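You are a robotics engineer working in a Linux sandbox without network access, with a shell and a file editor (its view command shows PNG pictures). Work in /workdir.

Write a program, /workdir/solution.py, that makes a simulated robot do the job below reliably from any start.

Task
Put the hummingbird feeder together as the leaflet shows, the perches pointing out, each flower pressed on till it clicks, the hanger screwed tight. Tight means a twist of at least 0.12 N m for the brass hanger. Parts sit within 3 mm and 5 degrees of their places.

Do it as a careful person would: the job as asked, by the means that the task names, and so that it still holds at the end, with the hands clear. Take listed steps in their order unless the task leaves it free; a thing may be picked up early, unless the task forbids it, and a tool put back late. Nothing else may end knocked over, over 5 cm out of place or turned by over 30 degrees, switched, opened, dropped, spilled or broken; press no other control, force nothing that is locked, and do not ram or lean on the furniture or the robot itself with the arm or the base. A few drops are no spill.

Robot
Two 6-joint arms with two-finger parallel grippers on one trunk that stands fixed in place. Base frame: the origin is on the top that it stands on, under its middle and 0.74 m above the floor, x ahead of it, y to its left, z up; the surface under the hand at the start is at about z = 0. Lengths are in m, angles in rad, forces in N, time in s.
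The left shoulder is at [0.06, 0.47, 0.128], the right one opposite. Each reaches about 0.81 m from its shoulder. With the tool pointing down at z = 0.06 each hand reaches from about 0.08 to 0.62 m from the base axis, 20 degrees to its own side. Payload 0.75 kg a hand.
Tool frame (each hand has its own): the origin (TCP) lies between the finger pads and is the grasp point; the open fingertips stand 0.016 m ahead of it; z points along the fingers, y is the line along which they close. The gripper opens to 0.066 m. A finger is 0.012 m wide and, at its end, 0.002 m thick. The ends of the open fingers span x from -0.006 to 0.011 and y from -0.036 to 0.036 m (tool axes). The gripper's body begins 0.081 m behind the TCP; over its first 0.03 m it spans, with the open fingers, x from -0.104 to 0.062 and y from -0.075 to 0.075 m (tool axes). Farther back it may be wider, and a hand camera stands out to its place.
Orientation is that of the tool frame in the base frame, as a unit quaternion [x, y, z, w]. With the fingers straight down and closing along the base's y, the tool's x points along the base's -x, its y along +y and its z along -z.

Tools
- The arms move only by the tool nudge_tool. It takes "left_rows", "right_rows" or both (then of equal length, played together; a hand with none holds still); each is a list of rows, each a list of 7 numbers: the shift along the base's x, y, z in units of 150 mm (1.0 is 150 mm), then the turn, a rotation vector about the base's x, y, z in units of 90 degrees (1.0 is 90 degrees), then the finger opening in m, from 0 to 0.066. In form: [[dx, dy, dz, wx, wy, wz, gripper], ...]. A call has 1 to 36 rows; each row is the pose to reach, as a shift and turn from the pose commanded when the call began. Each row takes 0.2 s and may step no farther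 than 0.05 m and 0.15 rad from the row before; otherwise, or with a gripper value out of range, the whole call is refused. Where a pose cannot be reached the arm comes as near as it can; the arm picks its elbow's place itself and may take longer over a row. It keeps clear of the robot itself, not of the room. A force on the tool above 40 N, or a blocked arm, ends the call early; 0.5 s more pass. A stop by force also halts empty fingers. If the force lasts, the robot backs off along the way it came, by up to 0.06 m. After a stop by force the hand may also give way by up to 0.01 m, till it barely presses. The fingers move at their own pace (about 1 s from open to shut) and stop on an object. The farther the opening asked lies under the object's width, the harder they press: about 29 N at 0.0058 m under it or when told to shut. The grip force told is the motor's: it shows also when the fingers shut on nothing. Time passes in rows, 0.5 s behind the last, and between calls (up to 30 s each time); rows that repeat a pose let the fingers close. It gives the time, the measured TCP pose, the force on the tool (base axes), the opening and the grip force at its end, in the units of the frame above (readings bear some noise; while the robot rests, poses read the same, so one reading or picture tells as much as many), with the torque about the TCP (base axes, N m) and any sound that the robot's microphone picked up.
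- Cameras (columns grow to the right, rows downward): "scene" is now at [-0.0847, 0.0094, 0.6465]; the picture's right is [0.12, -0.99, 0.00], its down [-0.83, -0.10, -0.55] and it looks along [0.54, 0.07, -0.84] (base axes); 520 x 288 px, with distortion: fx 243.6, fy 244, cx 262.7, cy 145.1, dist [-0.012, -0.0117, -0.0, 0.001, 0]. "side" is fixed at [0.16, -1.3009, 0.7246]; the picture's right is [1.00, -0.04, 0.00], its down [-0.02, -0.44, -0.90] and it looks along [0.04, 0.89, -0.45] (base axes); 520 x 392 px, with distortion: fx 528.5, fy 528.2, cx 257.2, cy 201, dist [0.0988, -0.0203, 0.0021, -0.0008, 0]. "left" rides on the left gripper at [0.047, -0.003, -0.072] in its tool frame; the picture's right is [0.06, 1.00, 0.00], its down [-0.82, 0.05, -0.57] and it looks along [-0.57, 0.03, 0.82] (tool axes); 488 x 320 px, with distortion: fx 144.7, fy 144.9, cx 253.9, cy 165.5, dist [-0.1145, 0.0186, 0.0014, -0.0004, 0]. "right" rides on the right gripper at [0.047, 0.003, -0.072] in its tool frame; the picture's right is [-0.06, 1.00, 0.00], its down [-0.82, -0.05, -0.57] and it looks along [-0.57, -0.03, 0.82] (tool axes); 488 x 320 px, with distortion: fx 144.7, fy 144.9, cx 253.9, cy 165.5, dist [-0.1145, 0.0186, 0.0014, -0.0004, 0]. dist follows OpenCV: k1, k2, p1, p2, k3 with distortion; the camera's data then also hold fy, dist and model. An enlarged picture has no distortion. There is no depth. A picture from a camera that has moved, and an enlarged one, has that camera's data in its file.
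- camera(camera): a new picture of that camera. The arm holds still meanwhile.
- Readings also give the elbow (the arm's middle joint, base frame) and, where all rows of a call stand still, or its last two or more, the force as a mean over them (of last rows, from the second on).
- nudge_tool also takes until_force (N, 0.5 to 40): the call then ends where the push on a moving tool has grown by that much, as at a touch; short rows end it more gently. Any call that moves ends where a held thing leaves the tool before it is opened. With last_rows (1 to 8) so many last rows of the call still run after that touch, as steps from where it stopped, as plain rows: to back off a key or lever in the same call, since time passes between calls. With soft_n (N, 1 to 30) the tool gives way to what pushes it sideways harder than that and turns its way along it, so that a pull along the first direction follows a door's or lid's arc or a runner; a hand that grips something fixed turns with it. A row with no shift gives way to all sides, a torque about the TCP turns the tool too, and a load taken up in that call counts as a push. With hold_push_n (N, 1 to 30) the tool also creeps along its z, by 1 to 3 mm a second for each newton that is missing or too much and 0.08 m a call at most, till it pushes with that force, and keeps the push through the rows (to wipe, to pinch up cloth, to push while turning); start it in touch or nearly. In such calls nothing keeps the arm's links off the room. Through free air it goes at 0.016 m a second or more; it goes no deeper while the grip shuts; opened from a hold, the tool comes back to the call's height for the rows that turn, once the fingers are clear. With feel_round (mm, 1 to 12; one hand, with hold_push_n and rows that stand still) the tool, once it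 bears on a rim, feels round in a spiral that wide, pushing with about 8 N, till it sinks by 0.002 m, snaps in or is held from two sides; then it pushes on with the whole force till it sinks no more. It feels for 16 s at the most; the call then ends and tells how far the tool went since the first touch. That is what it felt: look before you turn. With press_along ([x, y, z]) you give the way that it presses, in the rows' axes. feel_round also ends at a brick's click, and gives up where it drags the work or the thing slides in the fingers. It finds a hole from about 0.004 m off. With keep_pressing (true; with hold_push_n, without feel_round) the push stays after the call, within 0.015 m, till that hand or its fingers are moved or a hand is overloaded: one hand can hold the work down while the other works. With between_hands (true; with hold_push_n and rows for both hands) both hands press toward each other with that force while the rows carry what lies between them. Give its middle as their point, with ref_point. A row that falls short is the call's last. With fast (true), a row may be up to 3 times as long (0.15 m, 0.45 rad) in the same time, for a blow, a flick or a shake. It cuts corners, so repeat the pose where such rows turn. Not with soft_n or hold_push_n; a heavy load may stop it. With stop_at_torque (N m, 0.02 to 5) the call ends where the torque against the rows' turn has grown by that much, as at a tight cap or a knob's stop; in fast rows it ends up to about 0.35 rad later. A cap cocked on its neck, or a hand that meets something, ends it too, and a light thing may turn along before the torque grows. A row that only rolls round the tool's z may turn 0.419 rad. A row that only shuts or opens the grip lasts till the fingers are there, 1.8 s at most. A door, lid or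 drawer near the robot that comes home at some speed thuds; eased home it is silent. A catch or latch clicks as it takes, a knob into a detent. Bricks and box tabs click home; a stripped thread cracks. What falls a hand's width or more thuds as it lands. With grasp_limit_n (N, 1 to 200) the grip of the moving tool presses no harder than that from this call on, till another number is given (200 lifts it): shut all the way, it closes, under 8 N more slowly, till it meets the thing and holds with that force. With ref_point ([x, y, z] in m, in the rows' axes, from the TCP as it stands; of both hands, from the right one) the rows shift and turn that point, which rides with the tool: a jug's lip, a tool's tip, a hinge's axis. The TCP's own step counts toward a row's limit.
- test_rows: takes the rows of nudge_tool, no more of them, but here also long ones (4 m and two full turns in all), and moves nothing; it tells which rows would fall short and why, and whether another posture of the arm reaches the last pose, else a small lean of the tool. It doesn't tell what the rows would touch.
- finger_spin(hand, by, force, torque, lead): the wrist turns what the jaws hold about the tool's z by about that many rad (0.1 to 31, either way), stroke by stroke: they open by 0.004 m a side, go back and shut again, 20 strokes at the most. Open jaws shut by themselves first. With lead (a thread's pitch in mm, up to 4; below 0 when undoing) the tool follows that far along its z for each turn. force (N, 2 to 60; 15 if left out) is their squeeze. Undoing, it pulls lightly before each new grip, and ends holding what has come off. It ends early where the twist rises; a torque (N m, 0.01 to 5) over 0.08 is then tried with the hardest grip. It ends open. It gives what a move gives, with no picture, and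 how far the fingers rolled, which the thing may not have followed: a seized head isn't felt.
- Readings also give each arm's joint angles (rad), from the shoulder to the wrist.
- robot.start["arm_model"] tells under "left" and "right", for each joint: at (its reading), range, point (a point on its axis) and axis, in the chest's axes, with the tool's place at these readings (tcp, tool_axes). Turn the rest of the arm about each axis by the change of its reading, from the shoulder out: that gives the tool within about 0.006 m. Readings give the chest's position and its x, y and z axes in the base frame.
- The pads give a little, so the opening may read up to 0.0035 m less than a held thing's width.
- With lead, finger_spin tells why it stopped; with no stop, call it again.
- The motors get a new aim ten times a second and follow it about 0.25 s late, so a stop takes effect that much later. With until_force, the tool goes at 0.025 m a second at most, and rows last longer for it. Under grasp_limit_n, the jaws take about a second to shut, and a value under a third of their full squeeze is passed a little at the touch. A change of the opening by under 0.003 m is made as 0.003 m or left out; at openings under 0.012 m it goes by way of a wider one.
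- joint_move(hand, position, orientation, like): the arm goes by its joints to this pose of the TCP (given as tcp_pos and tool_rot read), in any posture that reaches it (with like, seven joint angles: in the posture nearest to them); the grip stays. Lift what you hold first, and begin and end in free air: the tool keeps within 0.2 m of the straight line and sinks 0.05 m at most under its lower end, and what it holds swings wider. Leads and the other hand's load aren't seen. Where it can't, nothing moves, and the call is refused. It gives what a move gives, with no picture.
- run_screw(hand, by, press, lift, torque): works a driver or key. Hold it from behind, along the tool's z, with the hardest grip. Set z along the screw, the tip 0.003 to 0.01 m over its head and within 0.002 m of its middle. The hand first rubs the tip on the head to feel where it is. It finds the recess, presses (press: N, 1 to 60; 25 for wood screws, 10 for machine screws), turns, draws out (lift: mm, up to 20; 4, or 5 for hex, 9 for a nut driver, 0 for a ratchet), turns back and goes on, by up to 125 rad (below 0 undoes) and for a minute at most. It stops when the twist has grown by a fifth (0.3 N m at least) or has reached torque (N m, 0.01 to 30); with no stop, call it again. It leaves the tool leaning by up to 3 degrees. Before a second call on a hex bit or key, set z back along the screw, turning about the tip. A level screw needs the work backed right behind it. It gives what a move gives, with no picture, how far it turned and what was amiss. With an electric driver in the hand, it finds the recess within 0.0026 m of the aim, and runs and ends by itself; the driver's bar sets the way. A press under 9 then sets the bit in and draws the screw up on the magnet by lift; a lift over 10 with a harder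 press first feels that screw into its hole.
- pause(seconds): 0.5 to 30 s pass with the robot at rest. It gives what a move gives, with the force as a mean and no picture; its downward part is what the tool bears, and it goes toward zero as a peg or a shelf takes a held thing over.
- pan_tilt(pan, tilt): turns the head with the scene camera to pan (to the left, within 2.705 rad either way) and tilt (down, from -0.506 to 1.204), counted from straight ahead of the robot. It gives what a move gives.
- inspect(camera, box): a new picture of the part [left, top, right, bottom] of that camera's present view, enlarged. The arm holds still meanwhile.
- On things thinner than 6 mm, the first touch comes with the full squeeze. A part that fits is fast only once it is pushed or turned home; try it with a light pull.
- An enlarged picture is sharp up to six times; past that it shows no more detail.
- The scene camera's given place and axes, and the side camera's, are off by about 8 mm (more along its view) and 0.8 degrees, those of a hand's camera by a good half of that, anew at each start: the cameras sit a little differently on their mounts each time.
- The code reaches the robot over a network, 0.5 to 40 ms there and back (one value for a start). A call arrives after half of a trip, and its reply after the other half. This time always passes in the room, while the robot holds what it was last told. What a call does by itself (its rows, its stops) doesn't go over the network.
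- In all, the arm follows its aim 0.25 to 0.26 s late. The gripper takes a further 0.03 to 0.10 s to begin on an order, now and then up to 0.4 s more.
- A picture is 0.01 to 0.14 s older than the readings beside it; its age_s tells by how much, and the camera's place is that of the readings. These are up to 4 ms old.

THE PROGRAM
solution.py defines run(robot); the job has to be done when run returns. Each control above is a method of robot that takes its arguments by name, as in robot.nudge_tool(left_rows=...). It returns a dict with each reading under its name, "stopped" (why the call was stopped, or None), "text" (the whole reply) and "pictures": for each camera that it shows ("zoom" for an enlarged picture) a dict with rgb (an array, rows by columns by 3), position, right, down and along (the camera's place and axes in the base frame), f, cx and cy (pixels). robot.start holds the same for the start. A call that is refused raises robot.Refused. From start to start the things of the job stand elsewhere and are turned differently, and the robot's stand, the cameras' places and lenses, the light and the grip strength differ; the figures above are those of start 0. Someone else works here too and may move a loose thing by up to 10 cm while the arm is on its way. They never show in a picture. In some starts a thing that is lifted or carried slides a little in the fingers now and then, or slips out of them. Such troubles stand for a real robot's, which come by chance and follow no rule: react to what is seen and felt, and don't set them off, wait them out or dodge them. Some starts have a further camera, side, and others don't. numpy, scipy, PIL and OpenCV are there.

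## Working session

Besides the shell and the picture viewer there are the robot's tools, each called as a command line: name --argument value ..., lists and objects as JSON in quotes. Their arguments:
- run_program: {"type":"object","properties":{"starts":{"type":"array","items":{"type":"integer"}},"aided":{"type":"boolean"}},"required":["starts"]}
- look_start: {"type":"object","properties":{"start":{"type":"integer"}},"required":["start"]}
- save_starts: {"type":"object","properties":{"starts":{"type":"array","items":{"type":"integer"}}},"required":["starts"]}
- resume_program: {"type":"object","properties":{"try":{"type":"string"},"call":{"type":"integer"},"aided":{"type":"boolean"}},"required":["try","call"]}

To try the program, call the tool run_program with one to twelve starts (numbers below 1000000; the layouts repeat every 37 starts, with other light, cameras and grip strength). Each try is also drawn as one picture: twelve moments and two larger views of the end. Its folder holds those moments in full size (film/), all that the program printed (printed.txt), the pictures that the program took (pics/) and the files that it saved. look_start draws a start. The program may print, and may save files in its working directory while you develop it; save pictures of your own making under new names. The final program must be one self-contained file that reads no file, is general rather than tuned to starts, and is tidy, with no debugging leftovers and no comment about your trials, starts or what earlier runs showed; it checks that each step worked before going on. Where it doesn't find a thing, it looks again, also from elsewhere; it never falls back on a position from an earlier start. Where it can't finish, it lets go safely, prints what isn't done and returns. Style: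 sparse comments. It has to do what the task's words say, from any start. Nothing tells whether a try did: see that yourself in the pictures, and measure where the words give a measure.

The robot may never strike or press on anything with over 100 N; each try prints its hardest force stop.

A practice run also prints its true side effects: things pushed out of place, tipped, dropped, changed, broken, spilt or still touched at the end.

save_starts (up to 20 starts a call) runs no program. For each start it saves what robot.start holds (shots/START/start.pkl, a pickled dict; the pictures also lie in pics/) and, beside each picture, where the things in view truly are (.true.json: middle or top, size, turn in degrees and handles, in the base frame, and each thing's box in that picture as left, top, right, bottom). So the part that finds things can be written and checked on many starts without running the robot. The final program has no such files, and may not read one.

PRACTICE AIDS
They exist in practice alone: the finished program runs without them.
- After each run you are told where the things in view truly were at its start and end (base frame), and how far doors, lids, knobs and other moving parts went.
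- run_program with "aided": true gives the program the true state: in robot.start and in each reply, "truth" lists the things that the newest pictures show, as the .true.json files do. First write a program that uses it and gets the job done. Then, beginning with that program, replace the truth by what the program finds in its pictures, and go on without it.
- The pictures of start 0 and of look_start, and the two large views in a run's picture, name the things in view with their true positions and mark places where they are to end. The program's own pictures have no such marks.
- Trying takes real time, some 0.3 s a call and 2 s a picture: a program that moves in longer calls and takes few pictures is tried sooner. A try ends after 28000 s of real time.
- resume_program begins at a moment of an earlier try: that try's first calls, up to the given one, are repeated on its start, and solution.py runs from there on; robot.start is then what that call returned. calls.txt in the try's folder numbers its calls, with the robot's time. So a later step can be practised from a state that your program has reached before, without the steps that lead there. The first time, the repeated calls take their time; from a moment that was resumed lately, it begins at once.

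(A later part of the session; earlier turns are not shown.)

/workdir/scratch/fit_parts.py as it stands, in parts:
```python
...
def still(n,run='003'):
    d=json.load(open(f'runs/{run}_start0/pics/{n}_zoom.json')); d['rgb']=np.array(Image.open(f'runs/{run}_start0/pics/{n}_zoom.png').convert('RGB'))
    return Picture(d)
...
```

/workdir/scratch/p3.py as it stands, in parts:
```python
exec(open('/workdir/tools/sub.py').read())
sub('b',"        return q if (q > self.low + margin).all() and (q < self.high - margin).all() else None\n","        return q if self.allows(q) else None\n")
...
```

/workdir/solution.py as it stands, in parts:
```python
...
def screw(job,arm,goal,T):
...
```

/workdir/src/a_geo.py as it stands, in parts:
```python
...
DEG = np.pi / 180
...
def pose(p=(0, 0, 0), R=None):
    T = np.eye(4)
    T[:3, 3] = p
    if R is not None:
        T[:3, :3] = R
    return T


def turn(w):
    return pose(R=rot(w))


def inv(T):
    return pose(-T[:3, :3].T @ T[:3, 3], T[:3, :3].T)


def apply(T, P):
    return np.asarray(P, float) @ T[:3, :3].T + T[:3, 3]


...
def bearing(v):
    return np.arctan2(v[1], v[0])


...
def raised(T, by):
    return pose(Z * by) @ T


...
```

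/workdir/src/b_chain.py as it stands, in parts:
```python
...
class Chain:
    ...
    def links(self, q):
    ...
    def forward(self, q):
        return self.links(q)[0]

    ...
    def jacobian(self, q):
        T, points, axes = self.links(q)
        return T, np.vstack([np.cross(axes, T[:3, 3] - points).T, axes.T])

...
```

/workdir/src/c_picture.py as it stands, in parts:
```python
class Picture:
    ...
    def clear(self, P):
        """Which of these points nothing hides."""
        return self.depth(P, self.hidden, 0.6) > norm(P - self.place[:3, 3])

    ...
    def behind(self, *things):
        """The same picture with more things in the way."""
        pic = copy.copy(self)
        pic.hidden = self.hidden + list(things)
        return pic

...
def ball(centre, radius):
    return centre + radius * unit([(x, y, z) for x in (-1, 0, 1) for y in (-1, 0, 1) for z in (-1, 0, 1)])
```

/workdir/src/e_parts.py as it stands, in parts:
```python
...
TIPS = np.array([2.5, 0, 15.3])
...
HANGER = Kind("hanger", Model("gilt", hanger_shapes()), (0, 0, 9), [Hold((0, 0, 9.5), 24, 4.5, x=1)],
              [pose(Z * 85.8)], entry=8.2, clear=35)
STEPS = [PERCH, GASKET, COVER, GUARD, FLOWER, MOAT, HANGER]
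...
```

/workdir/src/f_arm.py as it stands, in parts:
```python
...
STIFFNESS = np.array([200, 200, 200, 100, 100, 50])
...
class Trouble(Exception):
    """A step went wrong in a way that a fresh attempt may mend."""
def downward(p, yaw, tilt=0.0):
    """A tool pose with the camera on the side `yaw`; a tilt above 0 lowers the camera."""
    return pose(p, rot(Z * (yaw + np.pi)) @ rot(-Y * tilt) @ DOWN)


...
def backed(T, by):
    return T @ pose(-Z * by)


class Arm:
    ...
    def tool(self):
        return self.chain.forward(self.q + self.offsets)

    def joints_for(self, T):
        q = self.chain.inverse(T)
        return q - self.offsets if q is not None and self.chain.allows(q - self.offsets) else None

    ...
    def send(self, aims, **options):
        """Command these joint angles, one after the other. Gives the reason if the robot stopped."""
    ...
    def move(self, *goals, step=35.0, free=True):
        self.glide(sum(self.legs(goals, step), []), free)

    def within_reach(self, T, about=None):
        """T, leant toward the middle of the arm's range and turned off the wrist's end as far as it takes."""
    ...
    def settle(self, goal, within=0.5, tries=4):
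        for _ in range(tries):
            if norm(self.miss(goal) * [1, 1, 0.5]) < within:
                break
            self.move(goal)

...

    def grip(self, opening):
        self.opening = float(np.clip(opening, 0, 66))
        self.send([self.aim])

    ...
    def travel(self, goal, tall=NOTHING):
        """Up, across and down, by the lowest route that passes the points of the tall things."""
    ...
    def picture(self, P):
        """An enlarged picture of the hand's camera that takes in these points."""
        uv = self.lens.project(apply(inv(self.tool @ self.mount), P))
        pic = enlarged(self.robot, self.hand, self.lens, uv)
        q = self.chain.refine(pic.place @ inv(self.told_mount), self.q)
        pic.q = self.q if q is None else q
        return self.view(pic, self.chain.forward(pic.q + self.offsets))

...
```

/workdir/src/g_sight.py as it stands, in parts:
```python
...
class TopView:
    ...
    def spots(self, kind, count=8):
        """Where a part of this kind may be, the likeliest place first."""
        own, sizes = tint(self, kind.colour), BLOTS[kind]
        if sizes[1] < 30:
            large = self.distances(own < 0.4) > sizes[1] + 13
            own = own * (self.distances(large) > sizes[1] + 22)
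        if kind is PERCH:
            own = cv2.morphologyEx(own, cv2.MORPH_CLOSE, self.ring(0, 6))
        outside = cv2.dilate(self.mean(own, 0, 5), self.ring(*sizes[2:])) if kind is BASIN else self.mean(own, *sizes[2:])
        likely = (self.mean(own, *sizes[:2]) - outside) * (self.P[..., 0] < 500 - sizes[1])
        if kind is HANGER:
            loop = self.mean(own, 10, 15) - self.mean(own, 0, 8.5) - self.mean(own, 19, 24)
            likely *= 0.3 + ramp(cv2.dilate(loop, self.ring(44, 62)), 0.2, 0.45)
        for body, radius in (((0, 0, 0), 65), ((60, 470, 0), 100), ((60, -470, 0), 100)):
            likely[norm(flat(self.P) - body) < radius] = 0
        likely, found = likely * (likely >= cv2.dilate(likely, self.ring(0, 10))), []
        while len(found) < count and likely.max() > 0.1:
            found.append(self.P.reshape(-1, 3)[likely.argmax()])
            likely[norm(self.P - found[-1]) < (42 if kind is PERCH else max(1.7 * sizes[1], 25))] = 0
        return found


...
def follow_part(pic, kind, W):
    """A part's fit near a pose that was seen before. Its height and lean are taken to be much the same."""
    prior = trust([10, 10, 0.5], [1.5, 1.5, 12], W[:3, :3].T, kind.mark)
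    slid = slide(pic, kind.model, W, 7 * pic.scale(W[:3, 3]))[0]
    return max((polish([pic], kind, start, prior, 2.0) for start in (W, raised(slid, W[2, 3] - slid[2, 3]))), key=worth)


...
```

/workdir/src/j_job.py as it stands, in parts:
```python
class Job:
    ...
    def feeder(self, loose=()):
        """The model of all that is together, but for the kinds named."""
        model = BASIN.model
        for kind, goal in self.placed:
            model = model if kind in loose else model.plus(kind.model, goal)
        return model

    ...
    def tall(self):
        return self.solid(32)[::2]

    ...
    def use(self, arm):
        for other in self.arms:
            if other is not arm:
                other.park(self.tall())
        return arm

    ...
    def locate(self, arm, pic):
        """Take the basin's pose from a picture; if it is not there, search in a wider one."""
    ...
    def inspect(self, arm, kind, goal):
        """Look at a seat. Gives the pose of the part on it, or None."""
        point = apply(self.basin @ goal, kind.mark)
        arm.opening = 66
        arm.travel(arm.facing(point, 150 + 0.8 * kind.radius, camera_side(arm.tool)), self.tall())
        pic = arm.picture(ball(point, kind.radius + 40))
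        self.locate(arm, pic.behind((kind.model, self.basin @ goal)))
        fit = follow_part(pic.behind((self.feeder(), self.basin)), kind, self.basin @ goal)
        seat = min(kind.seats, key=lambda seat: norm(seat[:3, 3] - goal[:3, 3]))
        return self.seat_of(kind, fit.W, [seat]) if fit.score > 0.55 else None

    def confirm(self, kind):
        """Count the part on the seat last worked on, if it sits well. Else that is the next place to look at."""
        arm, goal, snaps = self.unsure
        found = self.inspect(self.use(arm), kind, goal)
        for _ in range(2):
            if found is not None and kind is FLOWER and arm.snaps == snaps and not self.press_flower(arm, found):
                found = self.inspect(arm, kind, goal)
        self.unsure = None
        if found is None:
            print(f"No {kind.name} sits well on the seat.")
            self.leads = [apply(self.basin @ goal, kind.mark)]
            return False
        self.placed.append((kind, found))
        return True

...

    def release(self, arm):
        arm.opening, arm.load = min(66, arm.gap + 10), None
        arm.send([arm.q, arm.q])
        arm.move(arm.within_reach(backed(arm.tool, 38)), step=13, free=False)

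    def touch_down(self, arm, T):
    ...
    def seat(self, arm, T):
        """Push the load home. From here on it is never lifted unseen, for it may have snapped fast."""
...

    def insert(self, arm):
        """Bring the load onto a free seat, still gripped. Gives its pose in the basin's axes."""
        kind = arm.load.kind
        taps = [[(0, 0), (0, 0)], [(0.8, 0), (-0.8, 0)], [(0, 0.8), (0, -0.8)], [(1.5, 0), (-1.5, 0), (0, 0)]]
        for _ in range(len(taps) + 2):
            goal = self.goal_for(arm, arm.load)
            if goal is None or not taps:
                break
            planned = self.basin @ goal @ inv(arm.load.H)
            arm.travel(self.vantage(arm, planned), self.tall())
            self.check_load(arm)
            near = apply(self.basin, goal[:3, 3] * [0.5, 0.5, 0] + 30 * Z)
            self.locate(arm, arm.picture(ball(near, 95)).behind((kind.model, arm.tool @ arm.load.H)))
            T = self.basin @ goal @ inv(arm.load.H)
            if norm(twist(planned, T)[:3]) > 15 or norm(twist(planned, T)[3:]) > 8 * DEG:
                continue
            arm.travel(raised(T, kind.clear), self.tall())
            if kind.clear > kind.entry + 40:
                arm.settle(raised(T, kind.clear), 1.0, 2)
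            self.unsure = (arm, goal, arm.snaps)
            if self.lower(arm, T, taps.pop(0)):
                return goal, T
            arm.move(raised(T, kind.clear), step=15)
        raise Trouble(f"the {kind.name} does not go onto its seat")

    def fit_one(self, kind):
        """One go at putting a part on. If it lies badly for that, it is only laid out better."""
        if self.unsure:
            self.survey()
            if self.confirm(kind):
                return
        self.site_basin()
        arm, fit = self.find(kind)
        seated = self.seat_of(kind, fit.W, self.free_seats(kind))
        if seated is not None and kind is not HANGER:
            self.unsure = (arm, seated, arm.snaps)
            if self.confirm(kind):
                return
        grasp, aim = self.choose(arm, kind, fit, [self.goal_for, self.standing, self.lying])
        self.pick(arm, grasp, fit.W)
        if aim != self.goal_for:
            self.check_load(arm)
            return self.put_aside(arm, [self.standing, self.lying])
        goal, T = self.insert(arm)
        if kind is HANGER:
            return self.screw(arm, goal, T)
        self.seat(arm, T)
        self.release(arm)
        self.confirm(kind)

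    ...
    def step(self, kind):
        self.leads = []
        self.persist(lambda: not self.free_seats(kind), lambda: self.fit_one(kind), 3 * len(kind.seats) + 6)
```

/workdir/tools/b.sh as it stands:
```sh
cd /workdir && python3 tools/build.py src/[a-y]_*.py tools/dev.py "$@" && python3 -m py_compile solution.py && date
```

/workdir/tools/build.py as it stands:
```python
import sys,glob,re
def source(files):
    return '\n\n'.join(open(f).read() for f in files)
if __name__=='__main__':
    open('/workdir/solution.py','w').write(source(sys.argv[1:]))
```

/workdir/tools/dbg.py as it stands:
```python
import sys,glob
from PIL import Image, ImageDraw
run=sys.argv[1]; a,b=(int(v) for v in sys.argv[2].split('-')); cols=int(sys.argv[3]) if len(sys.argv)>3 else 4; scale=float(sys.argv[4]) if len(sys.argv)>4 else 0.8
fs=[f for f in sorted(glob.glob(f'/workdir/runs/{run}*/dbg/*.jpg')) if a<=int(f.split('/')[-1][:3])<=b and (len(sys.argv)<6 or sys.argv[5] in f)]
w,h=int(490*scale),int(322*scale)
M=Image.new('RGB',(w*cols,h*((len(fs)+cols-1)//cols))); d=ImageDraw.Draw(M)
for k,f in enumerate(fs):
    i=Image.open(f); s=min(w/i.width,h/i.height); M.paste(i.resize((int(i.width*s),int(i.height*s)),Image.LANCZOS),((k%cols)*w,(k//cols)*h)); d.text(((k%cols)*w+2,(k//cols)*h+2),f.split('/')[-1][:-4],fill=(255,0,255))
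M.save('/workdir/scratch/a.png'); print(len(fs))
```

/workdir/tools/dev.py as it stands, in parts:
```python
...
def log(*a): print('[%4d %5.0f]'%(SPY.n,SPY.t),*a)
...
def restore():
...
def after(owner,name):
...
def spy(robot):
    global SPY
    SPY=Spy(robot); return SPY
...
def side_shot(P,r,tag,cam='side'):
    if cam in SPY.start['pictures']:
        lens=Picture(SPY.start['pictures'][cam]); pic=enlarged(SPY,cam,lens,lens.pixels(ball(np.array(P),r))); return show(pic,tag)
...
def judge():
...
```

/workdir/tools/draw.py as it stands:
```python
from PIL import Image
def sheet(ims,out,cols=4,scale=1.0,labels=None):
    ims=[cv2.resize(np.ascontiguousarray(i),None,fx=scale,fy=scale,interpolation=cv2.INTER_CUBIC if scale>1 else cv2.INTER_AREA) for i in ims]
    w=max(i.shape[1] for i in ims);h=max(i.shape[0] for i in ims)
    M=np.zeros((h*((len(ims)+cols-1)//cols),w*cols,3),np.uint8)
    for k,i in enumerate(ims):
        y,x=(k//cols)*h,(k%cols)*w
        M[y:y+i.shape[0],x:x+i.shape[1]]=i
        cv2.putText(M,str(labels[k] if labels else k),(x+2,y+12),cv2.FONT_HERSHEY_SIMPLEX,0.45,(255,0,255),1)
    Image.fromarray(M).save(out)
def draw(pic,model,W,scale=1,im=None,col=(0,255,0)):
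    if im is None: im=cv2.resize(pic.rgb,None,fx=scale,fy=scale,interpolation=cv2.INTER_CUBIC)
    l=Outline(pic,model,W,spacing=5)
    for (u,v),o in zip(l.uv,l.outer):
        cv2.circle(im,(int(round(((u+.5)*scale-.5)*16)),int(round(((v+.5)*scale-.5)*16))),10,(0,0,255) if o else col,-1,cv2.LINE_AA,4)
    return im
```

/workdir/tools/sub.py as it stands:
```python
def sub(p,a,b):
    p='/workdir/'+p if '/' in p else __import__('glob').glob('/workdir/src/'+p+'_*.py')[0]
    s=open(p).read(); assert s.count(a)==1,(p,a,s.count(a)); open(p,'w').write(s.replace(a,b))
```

resume_program --try "026_start1" --call 715 --aided true

```text
start 1: the program ran to its end; ended at 1104 s after 237 calls; force stops 0; side effects: none; picture: runs/032_start1/film.png
truly, at the start (base frame, m): nectar basin middle [0.256, 0.094, 0.047], turned 124.0 degrees; feeder perch middle [0.16, 0.312, 0.017], turned -167.0 degrees; feeder perch middle [0.193, 0.383, 0.018], turned 90.0 degrees; feeder perch middle [0.268, 0.293, 0.018], turned 90.0 degrees; feeder perch middle [0.273, 0.449, 0.018], turned 161.0 degrees; basin gasket middle [0.391, 0.314, 0.015], turned -90.0 degrees; feeder cover middle [0.386, -0.254, 0.027], turned 172.0 degrees; bee guard middle [0.463, -0.132, 0.023], turned 164.0 degrees; bee guard middle [0.236, -0.107, 0.023], turned 102.0 degrees; bee guard middle [0.271, -0.137, 0.023], turned 82.0 degrees; bee guard middle [0.396, -0.023, 0.013], turned -23.0 degrees; ant moat middle [0.355, 0.432, 0.023], turned -90.0 degrees; feeder flower middle [0.096, -0.017, 0.011], turned 113.0 degrees; feeder flower middle [0.136, -0.059, 0.014], turned -108.0 degrees; feeder flower middle [0.248, -0.29, 0.014], turned 7.0 degrees; feeder flower middle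 [0.114, -0.248, 0.011], turned 178.0 degrees
truly, at the end (base frame, m): nectar basin middle [0.242, 0.102, 0.047], turned 94.0 degrees; feeder perch middle [0.314, 0.038, 0.016], turned -41.0 degrees; feeder perch middle [0.178, 0.03, 0.016], turned -131.0 degrees; feeder perch middle [0.169, 0.166, 0.016], turned 139.0 degrees; feeder perch middle [0.306, 0.175, 0.016], turned 49.0 degrees; basin gasket middle [0.242, 0.102, 0.027], turned 138.0 degrees; feeder cover middle [0.242, 0.101, 0.043], turned -176.0 degrees; bee guard middle [0.276, 0.072, 0.042], turned 174.0 degrees; bee guard middle [0.272, 0.137, 0.042], turned -104.0 degrees; bee guard middle [0.208, 0.132, 0.042], turned 175.0 degrees; bee guard middle [0.212, 0.068, 0.042], turned 91.0 degrees; ant moat middle [0.242, 0.101, 0.073], turned -102.0 degrees; feeder flower middle [0.212, 0.068, 0.048], turned 19.0 degrees; feeder flower middle [0.207, 0.133, 0.048], turned 168.0 degrees; feeder flower middle [0.276, 0.072, 0.048], turned -102.0 degrees; feeder flower middle [0.272, 0.137, 0.048], turned -100.0 degrees
[ 933  1083]    SHORT stopped in row 3 (le wanted [ 110.5   23.   169.7    5.6  126.7 -240. ] q [ 109.4   21.9  165.4    2.6  128.5 -212.6] slack 150
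[ 937  1085]    SHORT stopped in row 2 (le wanted [ 109.4   27.1  169.1    2.8  128.5 -237.3] q [ 108.9   21.9  165.5    3.3  128.  -214.3] slack 149
[ 940  1088]    SHORT stopped in row 2 (le wanted [ 108.9   27.1  169.2    3.3  128.  -238.7] q [ 108.6   21.9  165.5    4.   128.  -220.3] slack 149
[ 943  1090]    SHORT stopped in row 2 (le wanted [ 108.6   27.1  169.2    4.   128.  -244.7] q [ 108.3   21.9  165.4    4.6  128.1 -226.3] slack 149
```

```bash
cd /workdir; cut -c1-200 runs/032_start1/log.txt | grep -v '>>' | tail -90; python3 tools/dbg.py 032_start1 10-999 5 0.55
```

```text
[ 772   919]   z 6 [ 0.3 -0.5  7.7] [ 0.4 -0.5  2. ]
[ 773   920]   z 4 [-0.6 -0.2  5.1] [0.9 0.1 1.8]
[ 774   921]   z 2 [-0.2  0.1  4.2] [-1.2  0.6  7. ]
[ 775   921] ring [-0.9  0.4  0. ] [('nectar', 0.0, 101.0, 0)]
[ 780   928]   feeder #12 score 0.93/0.86 share 0.66 [ 0.3  1.2 -0.5  0.5 -0.2 -0.2]
[ 787   932] #13 3.9 [-0.6  0.9 -1.9] [('nectar', 0.0, 101.0, 0)]
[ 790   936]    press 14 [229.8  89.9 121.2] [-3.5  6.1 31.8]
[ 792   938] roll -1.40 q -1.400 [ 0.1  0.3 -3.7] [-4.1 10.3 25.8] tq [  0. -14.   3.] gap 3.9 None [('nectar', 0.0, 102.0, 0)]
[ 794   941] roll 0.00 q -0.005 [-0.4 -0.5 -3.7] [-5.   9.6 24.4] tq [-29. -23.   8.] gap 3.6 None [('nectar', 0.0, 102.0, 0)]
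[ 796   944] roll 1.40 q 1.381 [-0.8 -0.6 -3.9] [-5.   8.  25.3] tq [-1.  2.  7.] gap 3.6 None [('nectar', 0.0, 102.0, 0)]
[ 798   947] roll 2.80 q 2.787 [-0.8 -0.6 -4. ] [-3.3  6.1 29.1] tq [-32. -67.   6.] gap 3.6 None [('nectar', 0.0, 102.0, 0)]
[ 799   947] #14
[ 805   960]   feeder #15 score 0.92/0.85 share 0.59 [-0.4  2.6 -0.1 -0.   0.1  0.2]
[ 810   963] #16 3.6 [0.3 0.5 0.3] [('nectar', 0.0, 102.0, 0)]
[ 813   966]    press 14 [231.3  92.2 122.6] [ 1.5 -2.4 20.6]
[ 815   969] roll -1.40 q -1.397 [ 0.   0.4 -2.6] [-0.4  2.3 17.5] tq [ -6. -11.   9.] gap 3.6 None [('nectar', 0.0, 102.0, 0)]
[ 817   972] roll 0.00 q -0.004 [ 0.1  0.2 -2.9] [-1.4  3.1 18.1] tq [-16. -13.   9.] gap 3.6 None [('nectar', 0.0, 102.0, 0)]
[ 819   975] roll 1.40 q 1.376 [ 0.   0.3 -3.6] [ 0.9 -0.9 18.8] tq [ 1. -4.  8.] gap 3.6 None [('nectar', 0.0, 102.0, 0)]
[ 821   977] roll 2.80 q 2.782 [-0.3  0.2 -4.2] [ 0.9 -1.7 17.1] tq [-1. -6.  4.] gap 3.6 None [('nectar', 0.0, 102.0, 0)]
[ 822   977] #17
[ 828   991]   feeder #18 score 0.93/0.86 share 0.62 [-2.1  3.5  0.5  0.1 -0.1  0.6]
[ 835   995] #19 3.6 [ 0.3 -1.7  0.3] [('nectar', 0.0, 102.0, 0)]
[ 838   999]    press 14 [231.6  93.7 124.8] [ 0.2  1.1 21.4]
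[ 840  1001] roll -1.40 q -1.381 [-2.5 -0.8 -5.7] [-2.8  2.9 16.1] tq [ -3. -30.   5.] gap 3.9 None [('nectar', 0.0, 102.0, 0)]
[ 842  1004] roll 0.00 q 0.003 [-0.7  2.4 -5.8] [-2.7  6.4 16.4] tq [ -6. -30.  11.] gap 3.4 None [('nectar', 0.0, 102.0, 0)]
[ 844  1007] roll 1.40 q 1.377 [ 2.9  1.4 -5.9] [ 1.3  0.7 16.8] tq [-9.  2.  6.] gap 3.6 None [('nectar', 0.0, 102.0, 0)]
[ 846  1010] roll 2.80 q 2.778 [ 2.4 -2.6 -6.2] [ 3.  -4.5 14.5] tq [ 2. -4.  1.] gap 3.4 None [('nectar', 0.0, 102.0, 0)]
[ 847  1010] #20
[ 853  1023]   feeder #21 score 0.92/0.84 share 0.62 [-2.1  4.1 -0.  -0.1  0.1 -0. ]
[ 860  1027] #22 3.6 [ 0.   0.8 -1.7] [('nectar', 0.0, 102.0, 0)]
[ 863  1031]    press 14 [232.  100.6 119. ] [ 0.1  3.4 19.7]
[ 865  1032] roll -2.40 q -2.404 [ 0.1  0.2 -6.1] [-0.1  2.3 19.3] tq [21.  5.  5.] gap 3.9 None [('nectar', 0.0, 102.0, 0)]
[ 867  1033] roll -2.00 q -1.991 [ 0.2  0.2 -6.4] [-2.6  5.1 17.7] tq [ -1. -26.   3.] gap 3.9 None [('nectar', 0.0, 102.0, 0)]
[ 869  1034] roll -1.60 q -1.588 [ 0.3  0.  -6.6] [-1.1  5.5 15.7] tq [-22. -32.   1.] gap 3.9 None [('nectar', 0.0, 102.0, 0)]
[ 871  1035] roll -1.20 q -1.199 [ 0.3 -0.1 -6.6] [-0.8  4.9 16.2] tq [-33. -22.  11.] gap 3.6 None [('nectar', 0.0, 102.0, 0)]
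[ 873  1036] roll -0.80 q -0.795 [ 0.4 -0.2 -6.7] [-1.4  5.1 16.4] tq [-28. -23.   7.] gap 3.6 None [('nectar', 0.0, 102.0, 0)]
[ 875  1037] roll -0.40 q -0.399 [ 0.4 -0.2 -6.8] [-1.8  3.9 16.5] tq [ -7. -20.  10.] gap 3.9 None [('nectar', 0.0, 102.0, 0)]
[ 877  1038] roll 0.00 q -0.005 [ 0.3 -0.3 -6.8] [-0.6  2.  15.9] tq [-16.  -2.   6.] gap 3.9 None [('nectar', 0.0, 102.0, 0)]
[ 879  1040] roll 0.40 q 0.391 [ 0.2 -0.4 -6.9] [-1.1  2.7 17. ] tq [ -7. -33.   6.] gap 3.9 None [('nectar', 0.0, 102.0, 0)]
[ 881  1041] roll 0.80 q 0.781 [ 0.  -0.4 -6.9] [-0.7  1.5 18.6] tq [-23. -25.   9.] gap 3.6 None [('nectar', 0.0, 102.0, 0)]
[ 883  1042] roll 1.20 q 1.178 [ 0.  -0.5 -6.9] [-0.6  2.2 19. ] tq [-39. -19.  11.] gap 3.9 None [('nectar', 0.0, 102.0, 0)]
[ 885  1043] roll 1.60 q 1.575 [-0.1 -0.5 -7. ] [-0.3  1.6 19.2] tq [-10.  -3.   6.] gap 3.9 None [('nectar', 0.0, 102.0, 0)]
[ 887  1044] roll 2.00 q 1.975 [-0.1 -0.4 -7. ] [-0.5  2.  19.9] tq [-11.   0.   4.] gap 3.9 None [('nectar', 0.0, 102.0, 0)]
[ 889  1045] roll 2.40 q 2.375 [-0.1 -0.4 -7. ] [ 0.5  1.6 18.6] tq [-2. -4.  7.] gap 3.9 None [('nectar', 0.0, 102.0, 0)]
[ 891  1046] roll 2.80 q 2.790 [-0.1 -0.2 -7.1] [ 0.5  1.6 17.5] tq [ 7. -1.  2.] gap 3.6 None [('nectar', 0.0, 102.0, 0)]
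[ 892  1046] #23
[ 898  1060]   feeder #24 score 0.93/0.82 share 0.66 [-0.4  2.5 -0.7 -0.1 -0.1  5.4]
[ 905  1065] #25 3.6 [ 0.4 -1.5  0.7] [('nectar', 0.0, 107.0, 0)]
[ 908  1068]    press 14 [233.4 101.4 123.6] [ 0.1 -0.1 20.5]
[ 910  1070] roll -2.40 q -2.394 [-0.7 -1.9 -2. ] [-1.3  0.3 19. ] tq [11. -1.  8.] gap 3.6 None [('nectar', 0.0, 107.0, 0)]
[ 912  1071] roll -2.00 q -1.997 [-1.5 -1.3 -3.3] [-2.8  3.3 17.1] tq [  6. -12.   7.] gap 3.4 None [('nectar', 0.0, 107.0, 0)]
[ 914  1072] roll -1.60 q -1.591 [-2.3 -0.8 -3.5] [-3.9  4.1 17.8] tq [  0. -26.   2.] gap 3.4 None [('nectar', 0.0, 107.0, 0)]
[ 916  1073] roll -1.20 q -1.189 [-2.5  0.6 -3.5] [-4.2  5.5 19. ] tq [-12. -26.  10.] gap 3.4 None [('nectar', 0.0, 107.0, 0)]
[ 918  1074] roll -0.80 q -0.796 [-2.2  1.7 -3.7] [-5.3  7.8 19.2] tq [ -3. -14.  19.] gap 3.6 None [('nectar', 0.0, 107.0, 0)]
[ 920  1075] roll -0.40 q -0.405 [-1.7  2.6 -3.8] [-4.1  7.5 18.7] tq [ 20. -23.  23.] gap 3.9 None [('nectar', 0.0, 107.0, 0)]
[ 922  1076] roll 0.00 q -0.017 [-0.8  3.2 -4.1] [-5.4  8.3 17.8] tq [ 15. -62.  33.] gap 4.2 None [('nectar', 0.0, 107.0, 0)]
[ 924  1078] roll 0.40 q 0.378 [ 0.5  3.  -7.1] [-4.1  3.5 16.4] tq [ 32. -96.  40.] gap 4.5 None [('nectar', 0.0, 107.0, 0)]
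[ 926  1079] roll 0.80 q 0.766 [ 2.   3.3 -6.8] [-3.3  3.4 17. ] tq [  4. -95.  48.] gap 4.8 None [('nectar', 0.0, 107.0, 0)]
[ 928  1080] roll 1.20 q 1.160 [ 4.9  4.2 -6.2] [-2.   4.2 17. ] tq [ -12. -113.   58.] gap 4.8 None [('nectar', 0.0, 104.0, 1)]
[ 930  1081] roll 1.60 q 1.551 [ 7.6  5.5 -6.1] [ 0.2  3.9 16.7] tq [-22. -60.  71.] gap 5.0 None [('nectar', 0.0, 102.0, 1)]
[ 932  1082] roll 2.00 q 1.954 [12.3  3.3 -7. ] [ 4.1  1.9 12.5] tq [-82.  -9.  57.] gap 5.3 None [('nectar', 0.0, 97.0, 0)]
[ 933  1083]    SHORT stopped in row 3 (le wanted [ 110.5   23.   169.7    5.6  126.7 -240. ] q [ 109.4   21.9  165.4    2.6  128.5 -212.6] slack 150
[ 934  1083] roll 2.40 q 2.126 [12.9  1.8 -7. ] [ 0.9 -0.4  2.1] tq [-67.  35.  15.] gap 4.8 stopped in row 3 (left hand): the torque grew by the amount  [('nectar', 0.0, 94.0, 0)]
[ 935  1083] #26
[ 936  1084]    press 20 [247.  104.6 117. ] [ 0.4 -0.9 26.5]
[ 937  1085]    SHORT stopped in row 2 (le wanted [ 109.4   27.1  169.1    2.8  128.5 -237.3] q [ 108.9   21.9  165.5    3.3  128.  -214.3] slack 149
[ 938  1085] roll 2.37 q 2.143 [13.8  1.3 -7.1] [-0.9  0.6 -0.4] tq [-31.  18.  -2.] gap 3.9 stopped in row 2 (left hand): the torque grew by the amount  [('nectar', 0.0, 94.0, 0)]
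[ 939  1086]    press 20 [246.9 104.5 117. ] [ 1.3 -2.  30.8]
[ 940  1088]    SHORT stopped in row 2 (le wanted [ 108.9   27.1  169.2    3.3  128.  -238.7] q [ 108.6   21.9  165.5    4.   128.  -220.3] slack 149
[ 941  1088] roll 2.39 q 2.203 [13.7  1.4 -7.2] [-1.7  1.9 -0.5] tq [-14.  20. -10.] gap 3.9 stopped in row 2 (left hand): the torque grew by the amount  [('nectar', 0.0, 94.0, 0)]
[ 942  1089]    press 20 [246.8 104.4 117. ] [ 1.6 -2.2 32.3]
[ 943  1090]    SHORT stopped in row 2 (le wanted [ 108.6   27.1  169.2    4.   128.  -244.7] q [ 108.3   21.9  165.4    4.6  128.1 -226.3] slack 149
[ 944  1090] roll 2.45 q 2.263 [13.6  1.2 -7.2] [ 0.1 -0.8  0.4] tq [ -4.  12. -11.] gap 3.9 stopped in row 2 (left hand): the torque grew by the amount  [('nectar', 0.0, 94.0, 0)]
[ 945  1090] #27
[ 952  1104] TRUTH nectar basin r 0.0 at 41.0 z 47 [0.0, 0.094] yaw -45.0 tilt 0
[ 952  1104] TRUTH feeder perch r 96.3 at -0.6 z 16 [0.006, 0.025] yaw 0.0 tilt 5
[ 952  1104] TRUTH feeder perch r 96.3 at -0.6 z 16 [0.006, 0.025] yaw 0.0 tilt 5
[ 952  1104] TRUTH feeder perch r 97.1 at -0.2 z 16 [0.006, 0.025] yaw 0.0 tilt 5
[ 952  1104] TRUTH feeder perch r 97.1 at -0.2 z 16 [0.006, 0.025] yaw 0.0 tilt 5
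[ 952  1104] TRUTH basin gasket r 0.0 at 41.0 z 27 [0.022, 0.032] yaw -1.0 tilt 0
[ 952  1104] TRUTH feeder cover r 1.0 at 41.0 z 43 [0.026, 0.06] yaw -45.0 tilt 0
[ 952  1104] TRUTH bee guard r 45.3 at -0.4 z 42 [0.029, 0.054] yaw 35.0 tilt 0
[ 952  1104] TRUTH bee guard r 46.1 at 0.4 z 42 [0.029, 0.054] yaw 27.0 tilt 0
[ 952  1104] TRUTH bee guard r 45.3 at -0.4 z 42 [0.029, 0.054] yaw 36.0 tilt 0
[ 952  1104] TRUTH bee guard r 45.3 at -0.4 z 42 [0.029, 0.054] yaw 42.0 tilt 0
[ 952  1104] TRUTH ant moat r 1.0 at 41.0 z 73 [0.06, 0.085] yaw 29.0 tilt 0
[ 952  1104] TRUTH feeder flower r 45.3 at -0.4 z 48 [0.037, 0.059] yaw -30.0 tilt 0
[ 952  1104] TRUTH feeder flower r 46.8 at -0.5 z 48 [0.037, 0.059] yaw 29.0 tilt 0
[ 952  1104] TRUTH feeder flower r 45.3 at -0.4 z 48 [0.037, 0.059] yaw 29.0 tilt 0
[ 952  1104] TRUTH feeder flower r 46.1 at 0.4 z 48 [0.037, 0.059] yaw 31.0 tilt 0
18
```

View /workdir/scratch/a.png

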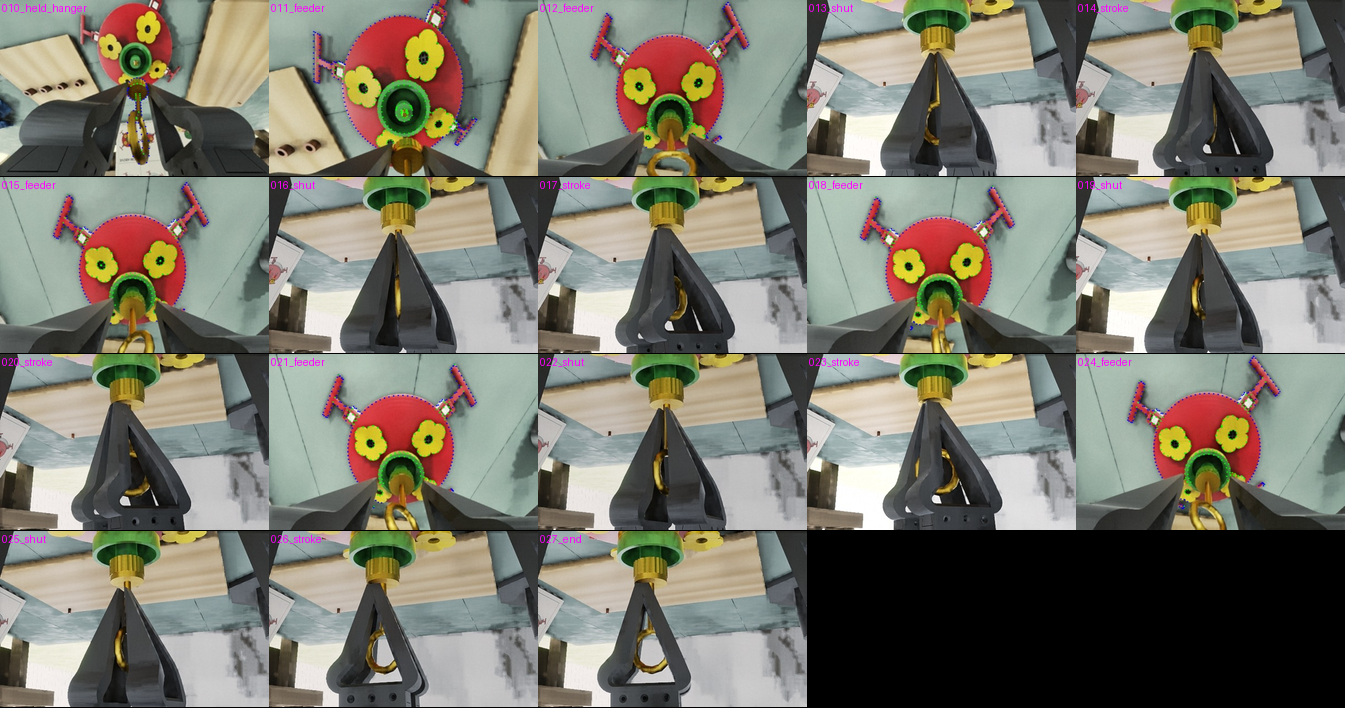

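```bash
cd /workdir
python3 - <<'E'
exec(open('tools/sub.py').read())
sub('e',"[pose(Z * 85.8)], entry=8.2, clear=35)","[pose(Z * 90)], entry=5, clear=31)")
sub('f','''    def grip(self, opening):''','''    def roll(self, to, push):
        """Turn the wrist while bearing down and giving way sideways. Gives the torque against a clockwise turn."""
        aim = self.aim + 0.5 * (self.force - push * Z) @ self.chain.jacobian(self.q + self.offsets)[1][:3] / 1000 / STIFFNESS
        aim[5] = to
        stopped = self.send([aim], stop_at_torque=0.25)
        if stopped and "torque" not in stopped:
            raise Trouble(f"the {self.hand} arm was stopped: {stopped}")
        return np.inf if stopped else self.reply[self.hand + "_torque"][2]

    def grip(self, opening):''')
sub('j','''    def insert(self, arm):''','''    def tighten(self, arm, goal):
        """Turn the hanger by its ring till it is tight. The fingertips bear on its knob, which holds the feeder still."""
        def above(height, roll):
            p = apply(self.basin, goal[:3, 3] * Z + height * Z) + TIPS[2] * Z
            q = arm.joints_for(downward(p, bearing(arm.shoulder - p)))
            if q is None:
                raise Trouble("the hanger is out of reach")
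            return arm.chain.forward(np.r_[q[:5], sense * roll] + arm.offsets)

        def first_roll(ring):
            lead = (ring - bearing(above(20, -2.85)[:, 0])) % np.pi
            return -2.85 + (np.pi - lead + 0.2) * (lead > 1.15)

        sense, twists = -np.sign(arm.chain.links(arm.q)[2][5, 2]), []
        roll, arm.opening = first_roll(bearing((self.basin @ goal)[:, 0])), 46
        arm.travel(above(92, roll), self.tall())
        arm.settle(above(92, roll), 1.5)
        try:
            for _ in range(10):
                arm.move(above(23, roll), step=15)
                pic = arm.picture(ball(apply(self.basin, 30 * Z), 95))
                self.locate(arm, pic.behind((HANGER.bounds, self.basin @ goal)))
                arm.settle(above(20, roll), 0.6)
                arm.grip(0)
                arm.move(above(12, roll), step=3, free=False)
                for to in [roll, *np.linspace(roll, 2.85, int((2.85 - roll) / 0.36) + 2)]:
                    twists.append(arm.roll(sense * to, 18))
                    idle = np.clip(max(twists[:10]), 0.08, 0.2)
                    if twists[-1] > idle + 0.24 or min(twists[-5:]) > idle + 0.12:
                        return
                roll = first_roll(bearing(arm.tool[:, 0]) + 0.3)
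                self.unhand(arm, 46)
                arm.move(above(23, 2.85), step=5, free=False)
            raise Trouble("the hanger does not get tight")
        finally:
            self.unhand(arm, 46)
            arm.move(raised(arm.tool, 85), step=15, free=False)

    def insert(self, arm):''')
sub('j','''    def release(self, arm):
        arm.opening, arm.load = min(66, arm.gap + 10), None
        arm.send([arm.q, arm.q])
        arm.move(arm.within_reach(backed(arm.tool, 38)), step=13, free=False)
''','''    def unhand(self, arm, opening):
        arm.opening, arm.load = min(66, opening), None
        arm.send([arm.q] * (2 + int((opening - arm.gap) / 12)))

    def release(self, arm, back=38):
        self.unhand(arm, arm.gap + 10)
        arm.move(arm.within_reach(backed(arm.tool, back)), step=13, free=False)
''')
sub('j','''        if kind is HANGER:
            return self.screw(arm, goal, T)
        self.seat(arm, T)
        self.release(arm)
''','''        self.seat(arm, T)
        self.release(arm, 88 if kind is HANGER else 38)
''')
sub('j','''        if seated is not None and kind is not HANGER:''','''        if seated is not None:''')
sub('j','''        self.unsure = None
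        if found is None:''','''        if found is not None and kind is HANGER:
            self.tighten(arm, found)
        self.unsure = None
        if found is None:''')
sub('j','''        fit = follow_part(pic.behind((self.feeder(), self.basin)), kind, self.basin @ goal)
''','''        fit = max((follow_part(pic.behind((self.feeder(), self.basin)), kind, self.basin @ goal @ turn(Z * a * DEG))
                   for a in range(0, 180, 30 if kind is HANGER else 180)), key=worth)
''')
s=open('tools/dev.py').read()
s+='''
ROLLS=[]
@after(Arm,'roll')
def _(r,arm,to,push): ROLLS.append('%.0f/%.0f'%(r*100,arm.force[2]))
@after(Job,'unhand')
def _(r,job,arm,opening):
    if ROLLS: log('  stroke',' '.join(ROLLS),'tips',apply(inv(job.basin),apply(arm.tool,[0,0,TIPS[2]]))); ROLLS.clear()
'''
open('tools/dev.py','w').write(s)
E
cat > scratch/exp.py <<'E'
def run(robot):
    robot=spy(robot); job,name=restore(); job.troubles=0
    job.step(HANGER)
    job.use(None); judge(); side_shot(apply(job.basin,90*Z),110,'end','scene')
E
sh tools/b.sh scratch/exp.py
```

```text
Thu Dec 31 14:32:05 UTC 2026
```

resume_program --try "026_start1" --call 715 --aided true

```text
start 1: the program ran to its end; ended at 1103 s after 203 calls; force stops 0; side effects: none; picture: runs/033_start1/film.png
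truly, at the start (base frame, m): nectar basin middle [0.256, 0.094, 0.047], turned 124.0 degrees; feeder perch middle [0.16, 0.312, 0.017], turned -167.0 degrees; feeder perch middle [0.193, 0.383, 0.018], turned 90.0 degrees; feeder perch middle [0.268, 0.293, 0.018], turned 90.0 degrees; feeder perch middle [0.273, 0.449, 0.018], turned 161.0 degrees; basin gasket middle [0.391, 0.314, 0.015], turned -90.0 degrees; feeder cover middle [0.386, -0.254, 0.027], turned 172.0 degrees; bee guard middle [0.463, -0.132, 0.023], turned 164.0 degrees; bee guard middle [0.236, -0.107, 0.023], turned 102.0 degrees; bee guard middle [0.271, -0.137, 0.023], turned 82.0 degrees; bee guard middle [0.396, -0.023, 0.013], turned -23.0 degrees; ant moat middle [0.355, 0.432, 0.023], turned -90.0 degrees; feeder flower middle [0.096, -0.017, 0.011], turned 113.0 degrees; feeder flower middle [0.136, -0.059, 0.014], turned -108.0 degrees; feeder flower middle [0.248, -0.29, 0.014], turned 7.0 degrees; feeder flower middle [0.114, -0.248, 0.011], turned 178.0 degrees
truly, at the end (base frame, m): nectar basin middle [0.228, 0.087, 0.047], turned 102.0 degrees; feeder perch middle [0.308, 0.034, 0.016], turned -33.0 degrees; feeder perch middle [0.175, 0.006, 0.016], turned -123.0 degrees; feeder perch middle [0.147, 0.139, 0.016], turned 147.0 degrees; feeder perch middle [0.28, 0.168, 0.016], turned 57.0 degrees; feeder cover middle [0.227, 0.086, 0.043], turned -168.0 degrees; bee guard middle [0.266, 0.062, 0.042], turned -176.0 degrees; bee guard middle [0.253, 0.125, 0.042], turned -96.0 degrees; bee guard middle [0.19, 0.111, 0.042], turned -176.0 degrees; bee guard middle [0.203, 0.048, 0.042], turned 99.0 degrees; ant moat middle [0.228, 0.086, 0.073], turned -92.0 degrees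; feeder flower middle [0.203, 0.048, 0.048], turned 27.0 degrees; feeder flower middle [0.189, 0.112, 0.048], turned 176.0 degrees; feeder flower middle [0.266, 0.062, 0.048], turned -93.0 degrees; feeder flower middle [0.253, 0.125, 0.048], turned -91.0 degrees; brass hanger middle [0.228, 0.087, 0.124], turned 131.0 degrees
```

```bash
cd /workdir; cut -c1-240 runs/033_start1/log.txt | grep -v TRUTH | tail -50; python3 tools/dbg.py 033_start1 10-999 5 0.55
```

```text
restore /workdir/scratch/ck/850.1_0.2674_0.5503_0.2055.pkl 0.00014142135623729392
[ 720   850]   feeder #1 score 0.96/0.86 share 1.00 [227.3  87.5 -10.7] tilt 1@-32 yaw -33
[ 720   850] survey #2
[ 724   859] identify hanger #3 #4 score 0.93/0.69 share 1.00 [281.1 348.5  26.3] tilt 100@175 yaw -95 TRUE [241. 349.  18.] [0.0, 0.037] 99
[ 726   862]   grasp left standing width 24 pitch 48 tilt 53 side 178 skew [0. 0. 0.] tests 1
[ 729   864]   follow hanger #5 score 0.86/0.84 share 1.00 [-0.  -1.4 -0.1 -0.5 -0.1 -0.5]
[ 736   872]   picked gap 23.5 force 27.0
[ 737   872]   held #6 score 0.95/0.85 share 1.00 hold moved [ 0.8  0.1 -0.2] [0.1 0.3 0.4]
[ 745   884]   set down [380.7 396.5   9.8] tilt 0@-26 yaw -156
[ 749   891] identify hanger #7 #8 score 0.94/0.66 share 1.00 [379.4 397.    9.4] tilt 1@6 yaw 24 TRUE [378. 396.  49.] [0.01, 0.088] 0
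[ 749   891]   grasp left goal_for width 24 pitch 0 tilt 1 side 171 skew [0. 0. 0.] tests 3
[ 751   894]   follow hanger #9 score 0.91/0.66 share 1.00 [ 0.8  0.1 -0.  -0.1 -0.8 -0. ]
[ 756   900]   picked gap 24.1 force 26.6
[ 756   900]   vantage [24.8 -3.1 31. ] tilt 1 side 173 at [231.5  89.7 110.8]
[ 758   904]   held #10 score 0.93/0.63 share 0.93 hold moved [ 0.1 -0.4 -0.5] [ 0.7  0.5 -0.2]
[ 759   904]   feeder #11 score 0.84/0.86 share 0.69 [-0.2 -0.   0.1  0.4 -0.1 -0.1]
[ 773   917]   lower [ 1.3  1.2 10.4] [1.1 0.5 8.9] [-0.7 -0.2  6.2] [-0.3  0.7  7.1] [1.  0.4 8.1] ![-0.1 -0.6  3.1]F2 ![-0.3 -0.7  2.4]F8 ![-0.6 -0.2  6. ]F-4 [-0.6 -0.2  6.4] [-0.4 -0.3  7. ] [ 0.1 -0.   7.8] ![-0.5 -0.   3.1]F2 ![-0.1 -
[ 775   919]   seat ![-0.3  0.3 -0.1]F-4 ![-0.1 -0.1 -0.3]F9
[ 779   923]   feeder #12 score 0.90/0.90 share 1.00 [ 0.9 -0.  -0.7 -0.  -0.2  0.1]
[ 779   923]   follow hanger #13 score 0.81/0.68 share 1.00 [ 0.1  0.2  0.3 -0.1 -1.3  0.1]
[ 779   923]   follow hanger #14 score 0.80/0.58 share 1.00 [  1.8  -1.6   0.5   1.4  -4.2 -13.6]
[ 779   923]   follow hanger #15 score 0.61/0.68 share 1.00 [ 0.  -0.3  0.  -2.7  0.1  1.6]
[ 779   923]   follow hanger #16 score 0.79/0.46 share 1.00 [ 0.9  0.   0.4 -1.5 -3.3 15.1]
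[ 779   923]   follow hanger #17 score 0.74/0.66 share 1.00 [-1.2 -0.3  0.4 -1.1  4.6  2.2]
[ 779   923]   follow hanger #18 score 0.87/0.52 share 1.00 [-1.3  0.1  0.5  0.8  5.  19. ]
[ 782   928]   feeder #19 score 0.91/0.81 share 0.60 [ 0.5  0.5 -0.1  0.5 -0.4 -0. ]
[ 803   950]   stroke -8/14 -11/15 4/16 3/17 2/17 8/16 6/17 11/17 7/18 4/18 9/18 9/18 9/21 6/18 tips [ -0.9   3.6 107.3]
[ 808   963]   feeder #20 score 0.94/0.86 share 0.65 [-0.3  0.4  0.2  0.   0.2  0.3]
[ 833   989]   stroke -5/18 -6/16 3/17 7/18 5/16 3/18 2/16 5/18 5/16 4/17 7/18 7/17 6/20 7/18 8/18 5/18 4/17 2/18 tips [  0.9   1.4 104.8]
[ 838  1002]   feeder #21 score 0.93/0.85 share 0.62 [-0.4 -0.2 -0.1 -0.   0.2 -0.3]
[ 863  1028]   stroke 2/16 0/17 4/16 2/16 1/17 7/18 7/18 6/16 4/17 5/17 9/17 10/19 14/19 8/16 8/18 4/18 7/19 5/17 tips [  0.6   3.1 104.3]
[ 868  1041]   feeder #22 score 0.93/0.86 share 0.62 [-0.3 -0.3  0.1 -0.   0.1  0.1]
[ 893  1067]   stroke 4/15 9/18 4/19 4/15 5/17 7/17 5/17 8/16 7/18 7/17 4/17 7/18 7/18 7/19 3/17 5/18 3/16 5/18 tips [  0.4   3.7 103.3]
[ 898  1080]   feeder #23 score 0.92/0.86 share 0.62 [-0.2  0.2 -0.1 -0.   0.  -0.2]
[ 915  1098]   stroke -8/16 -3/15 7/16 9/17 5/18 12/18 17/19 23/18 32/18 38/18 tips [ -5.    0.1 110.8]
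[ 916  1100]   confirm hanger True real 642
14
```

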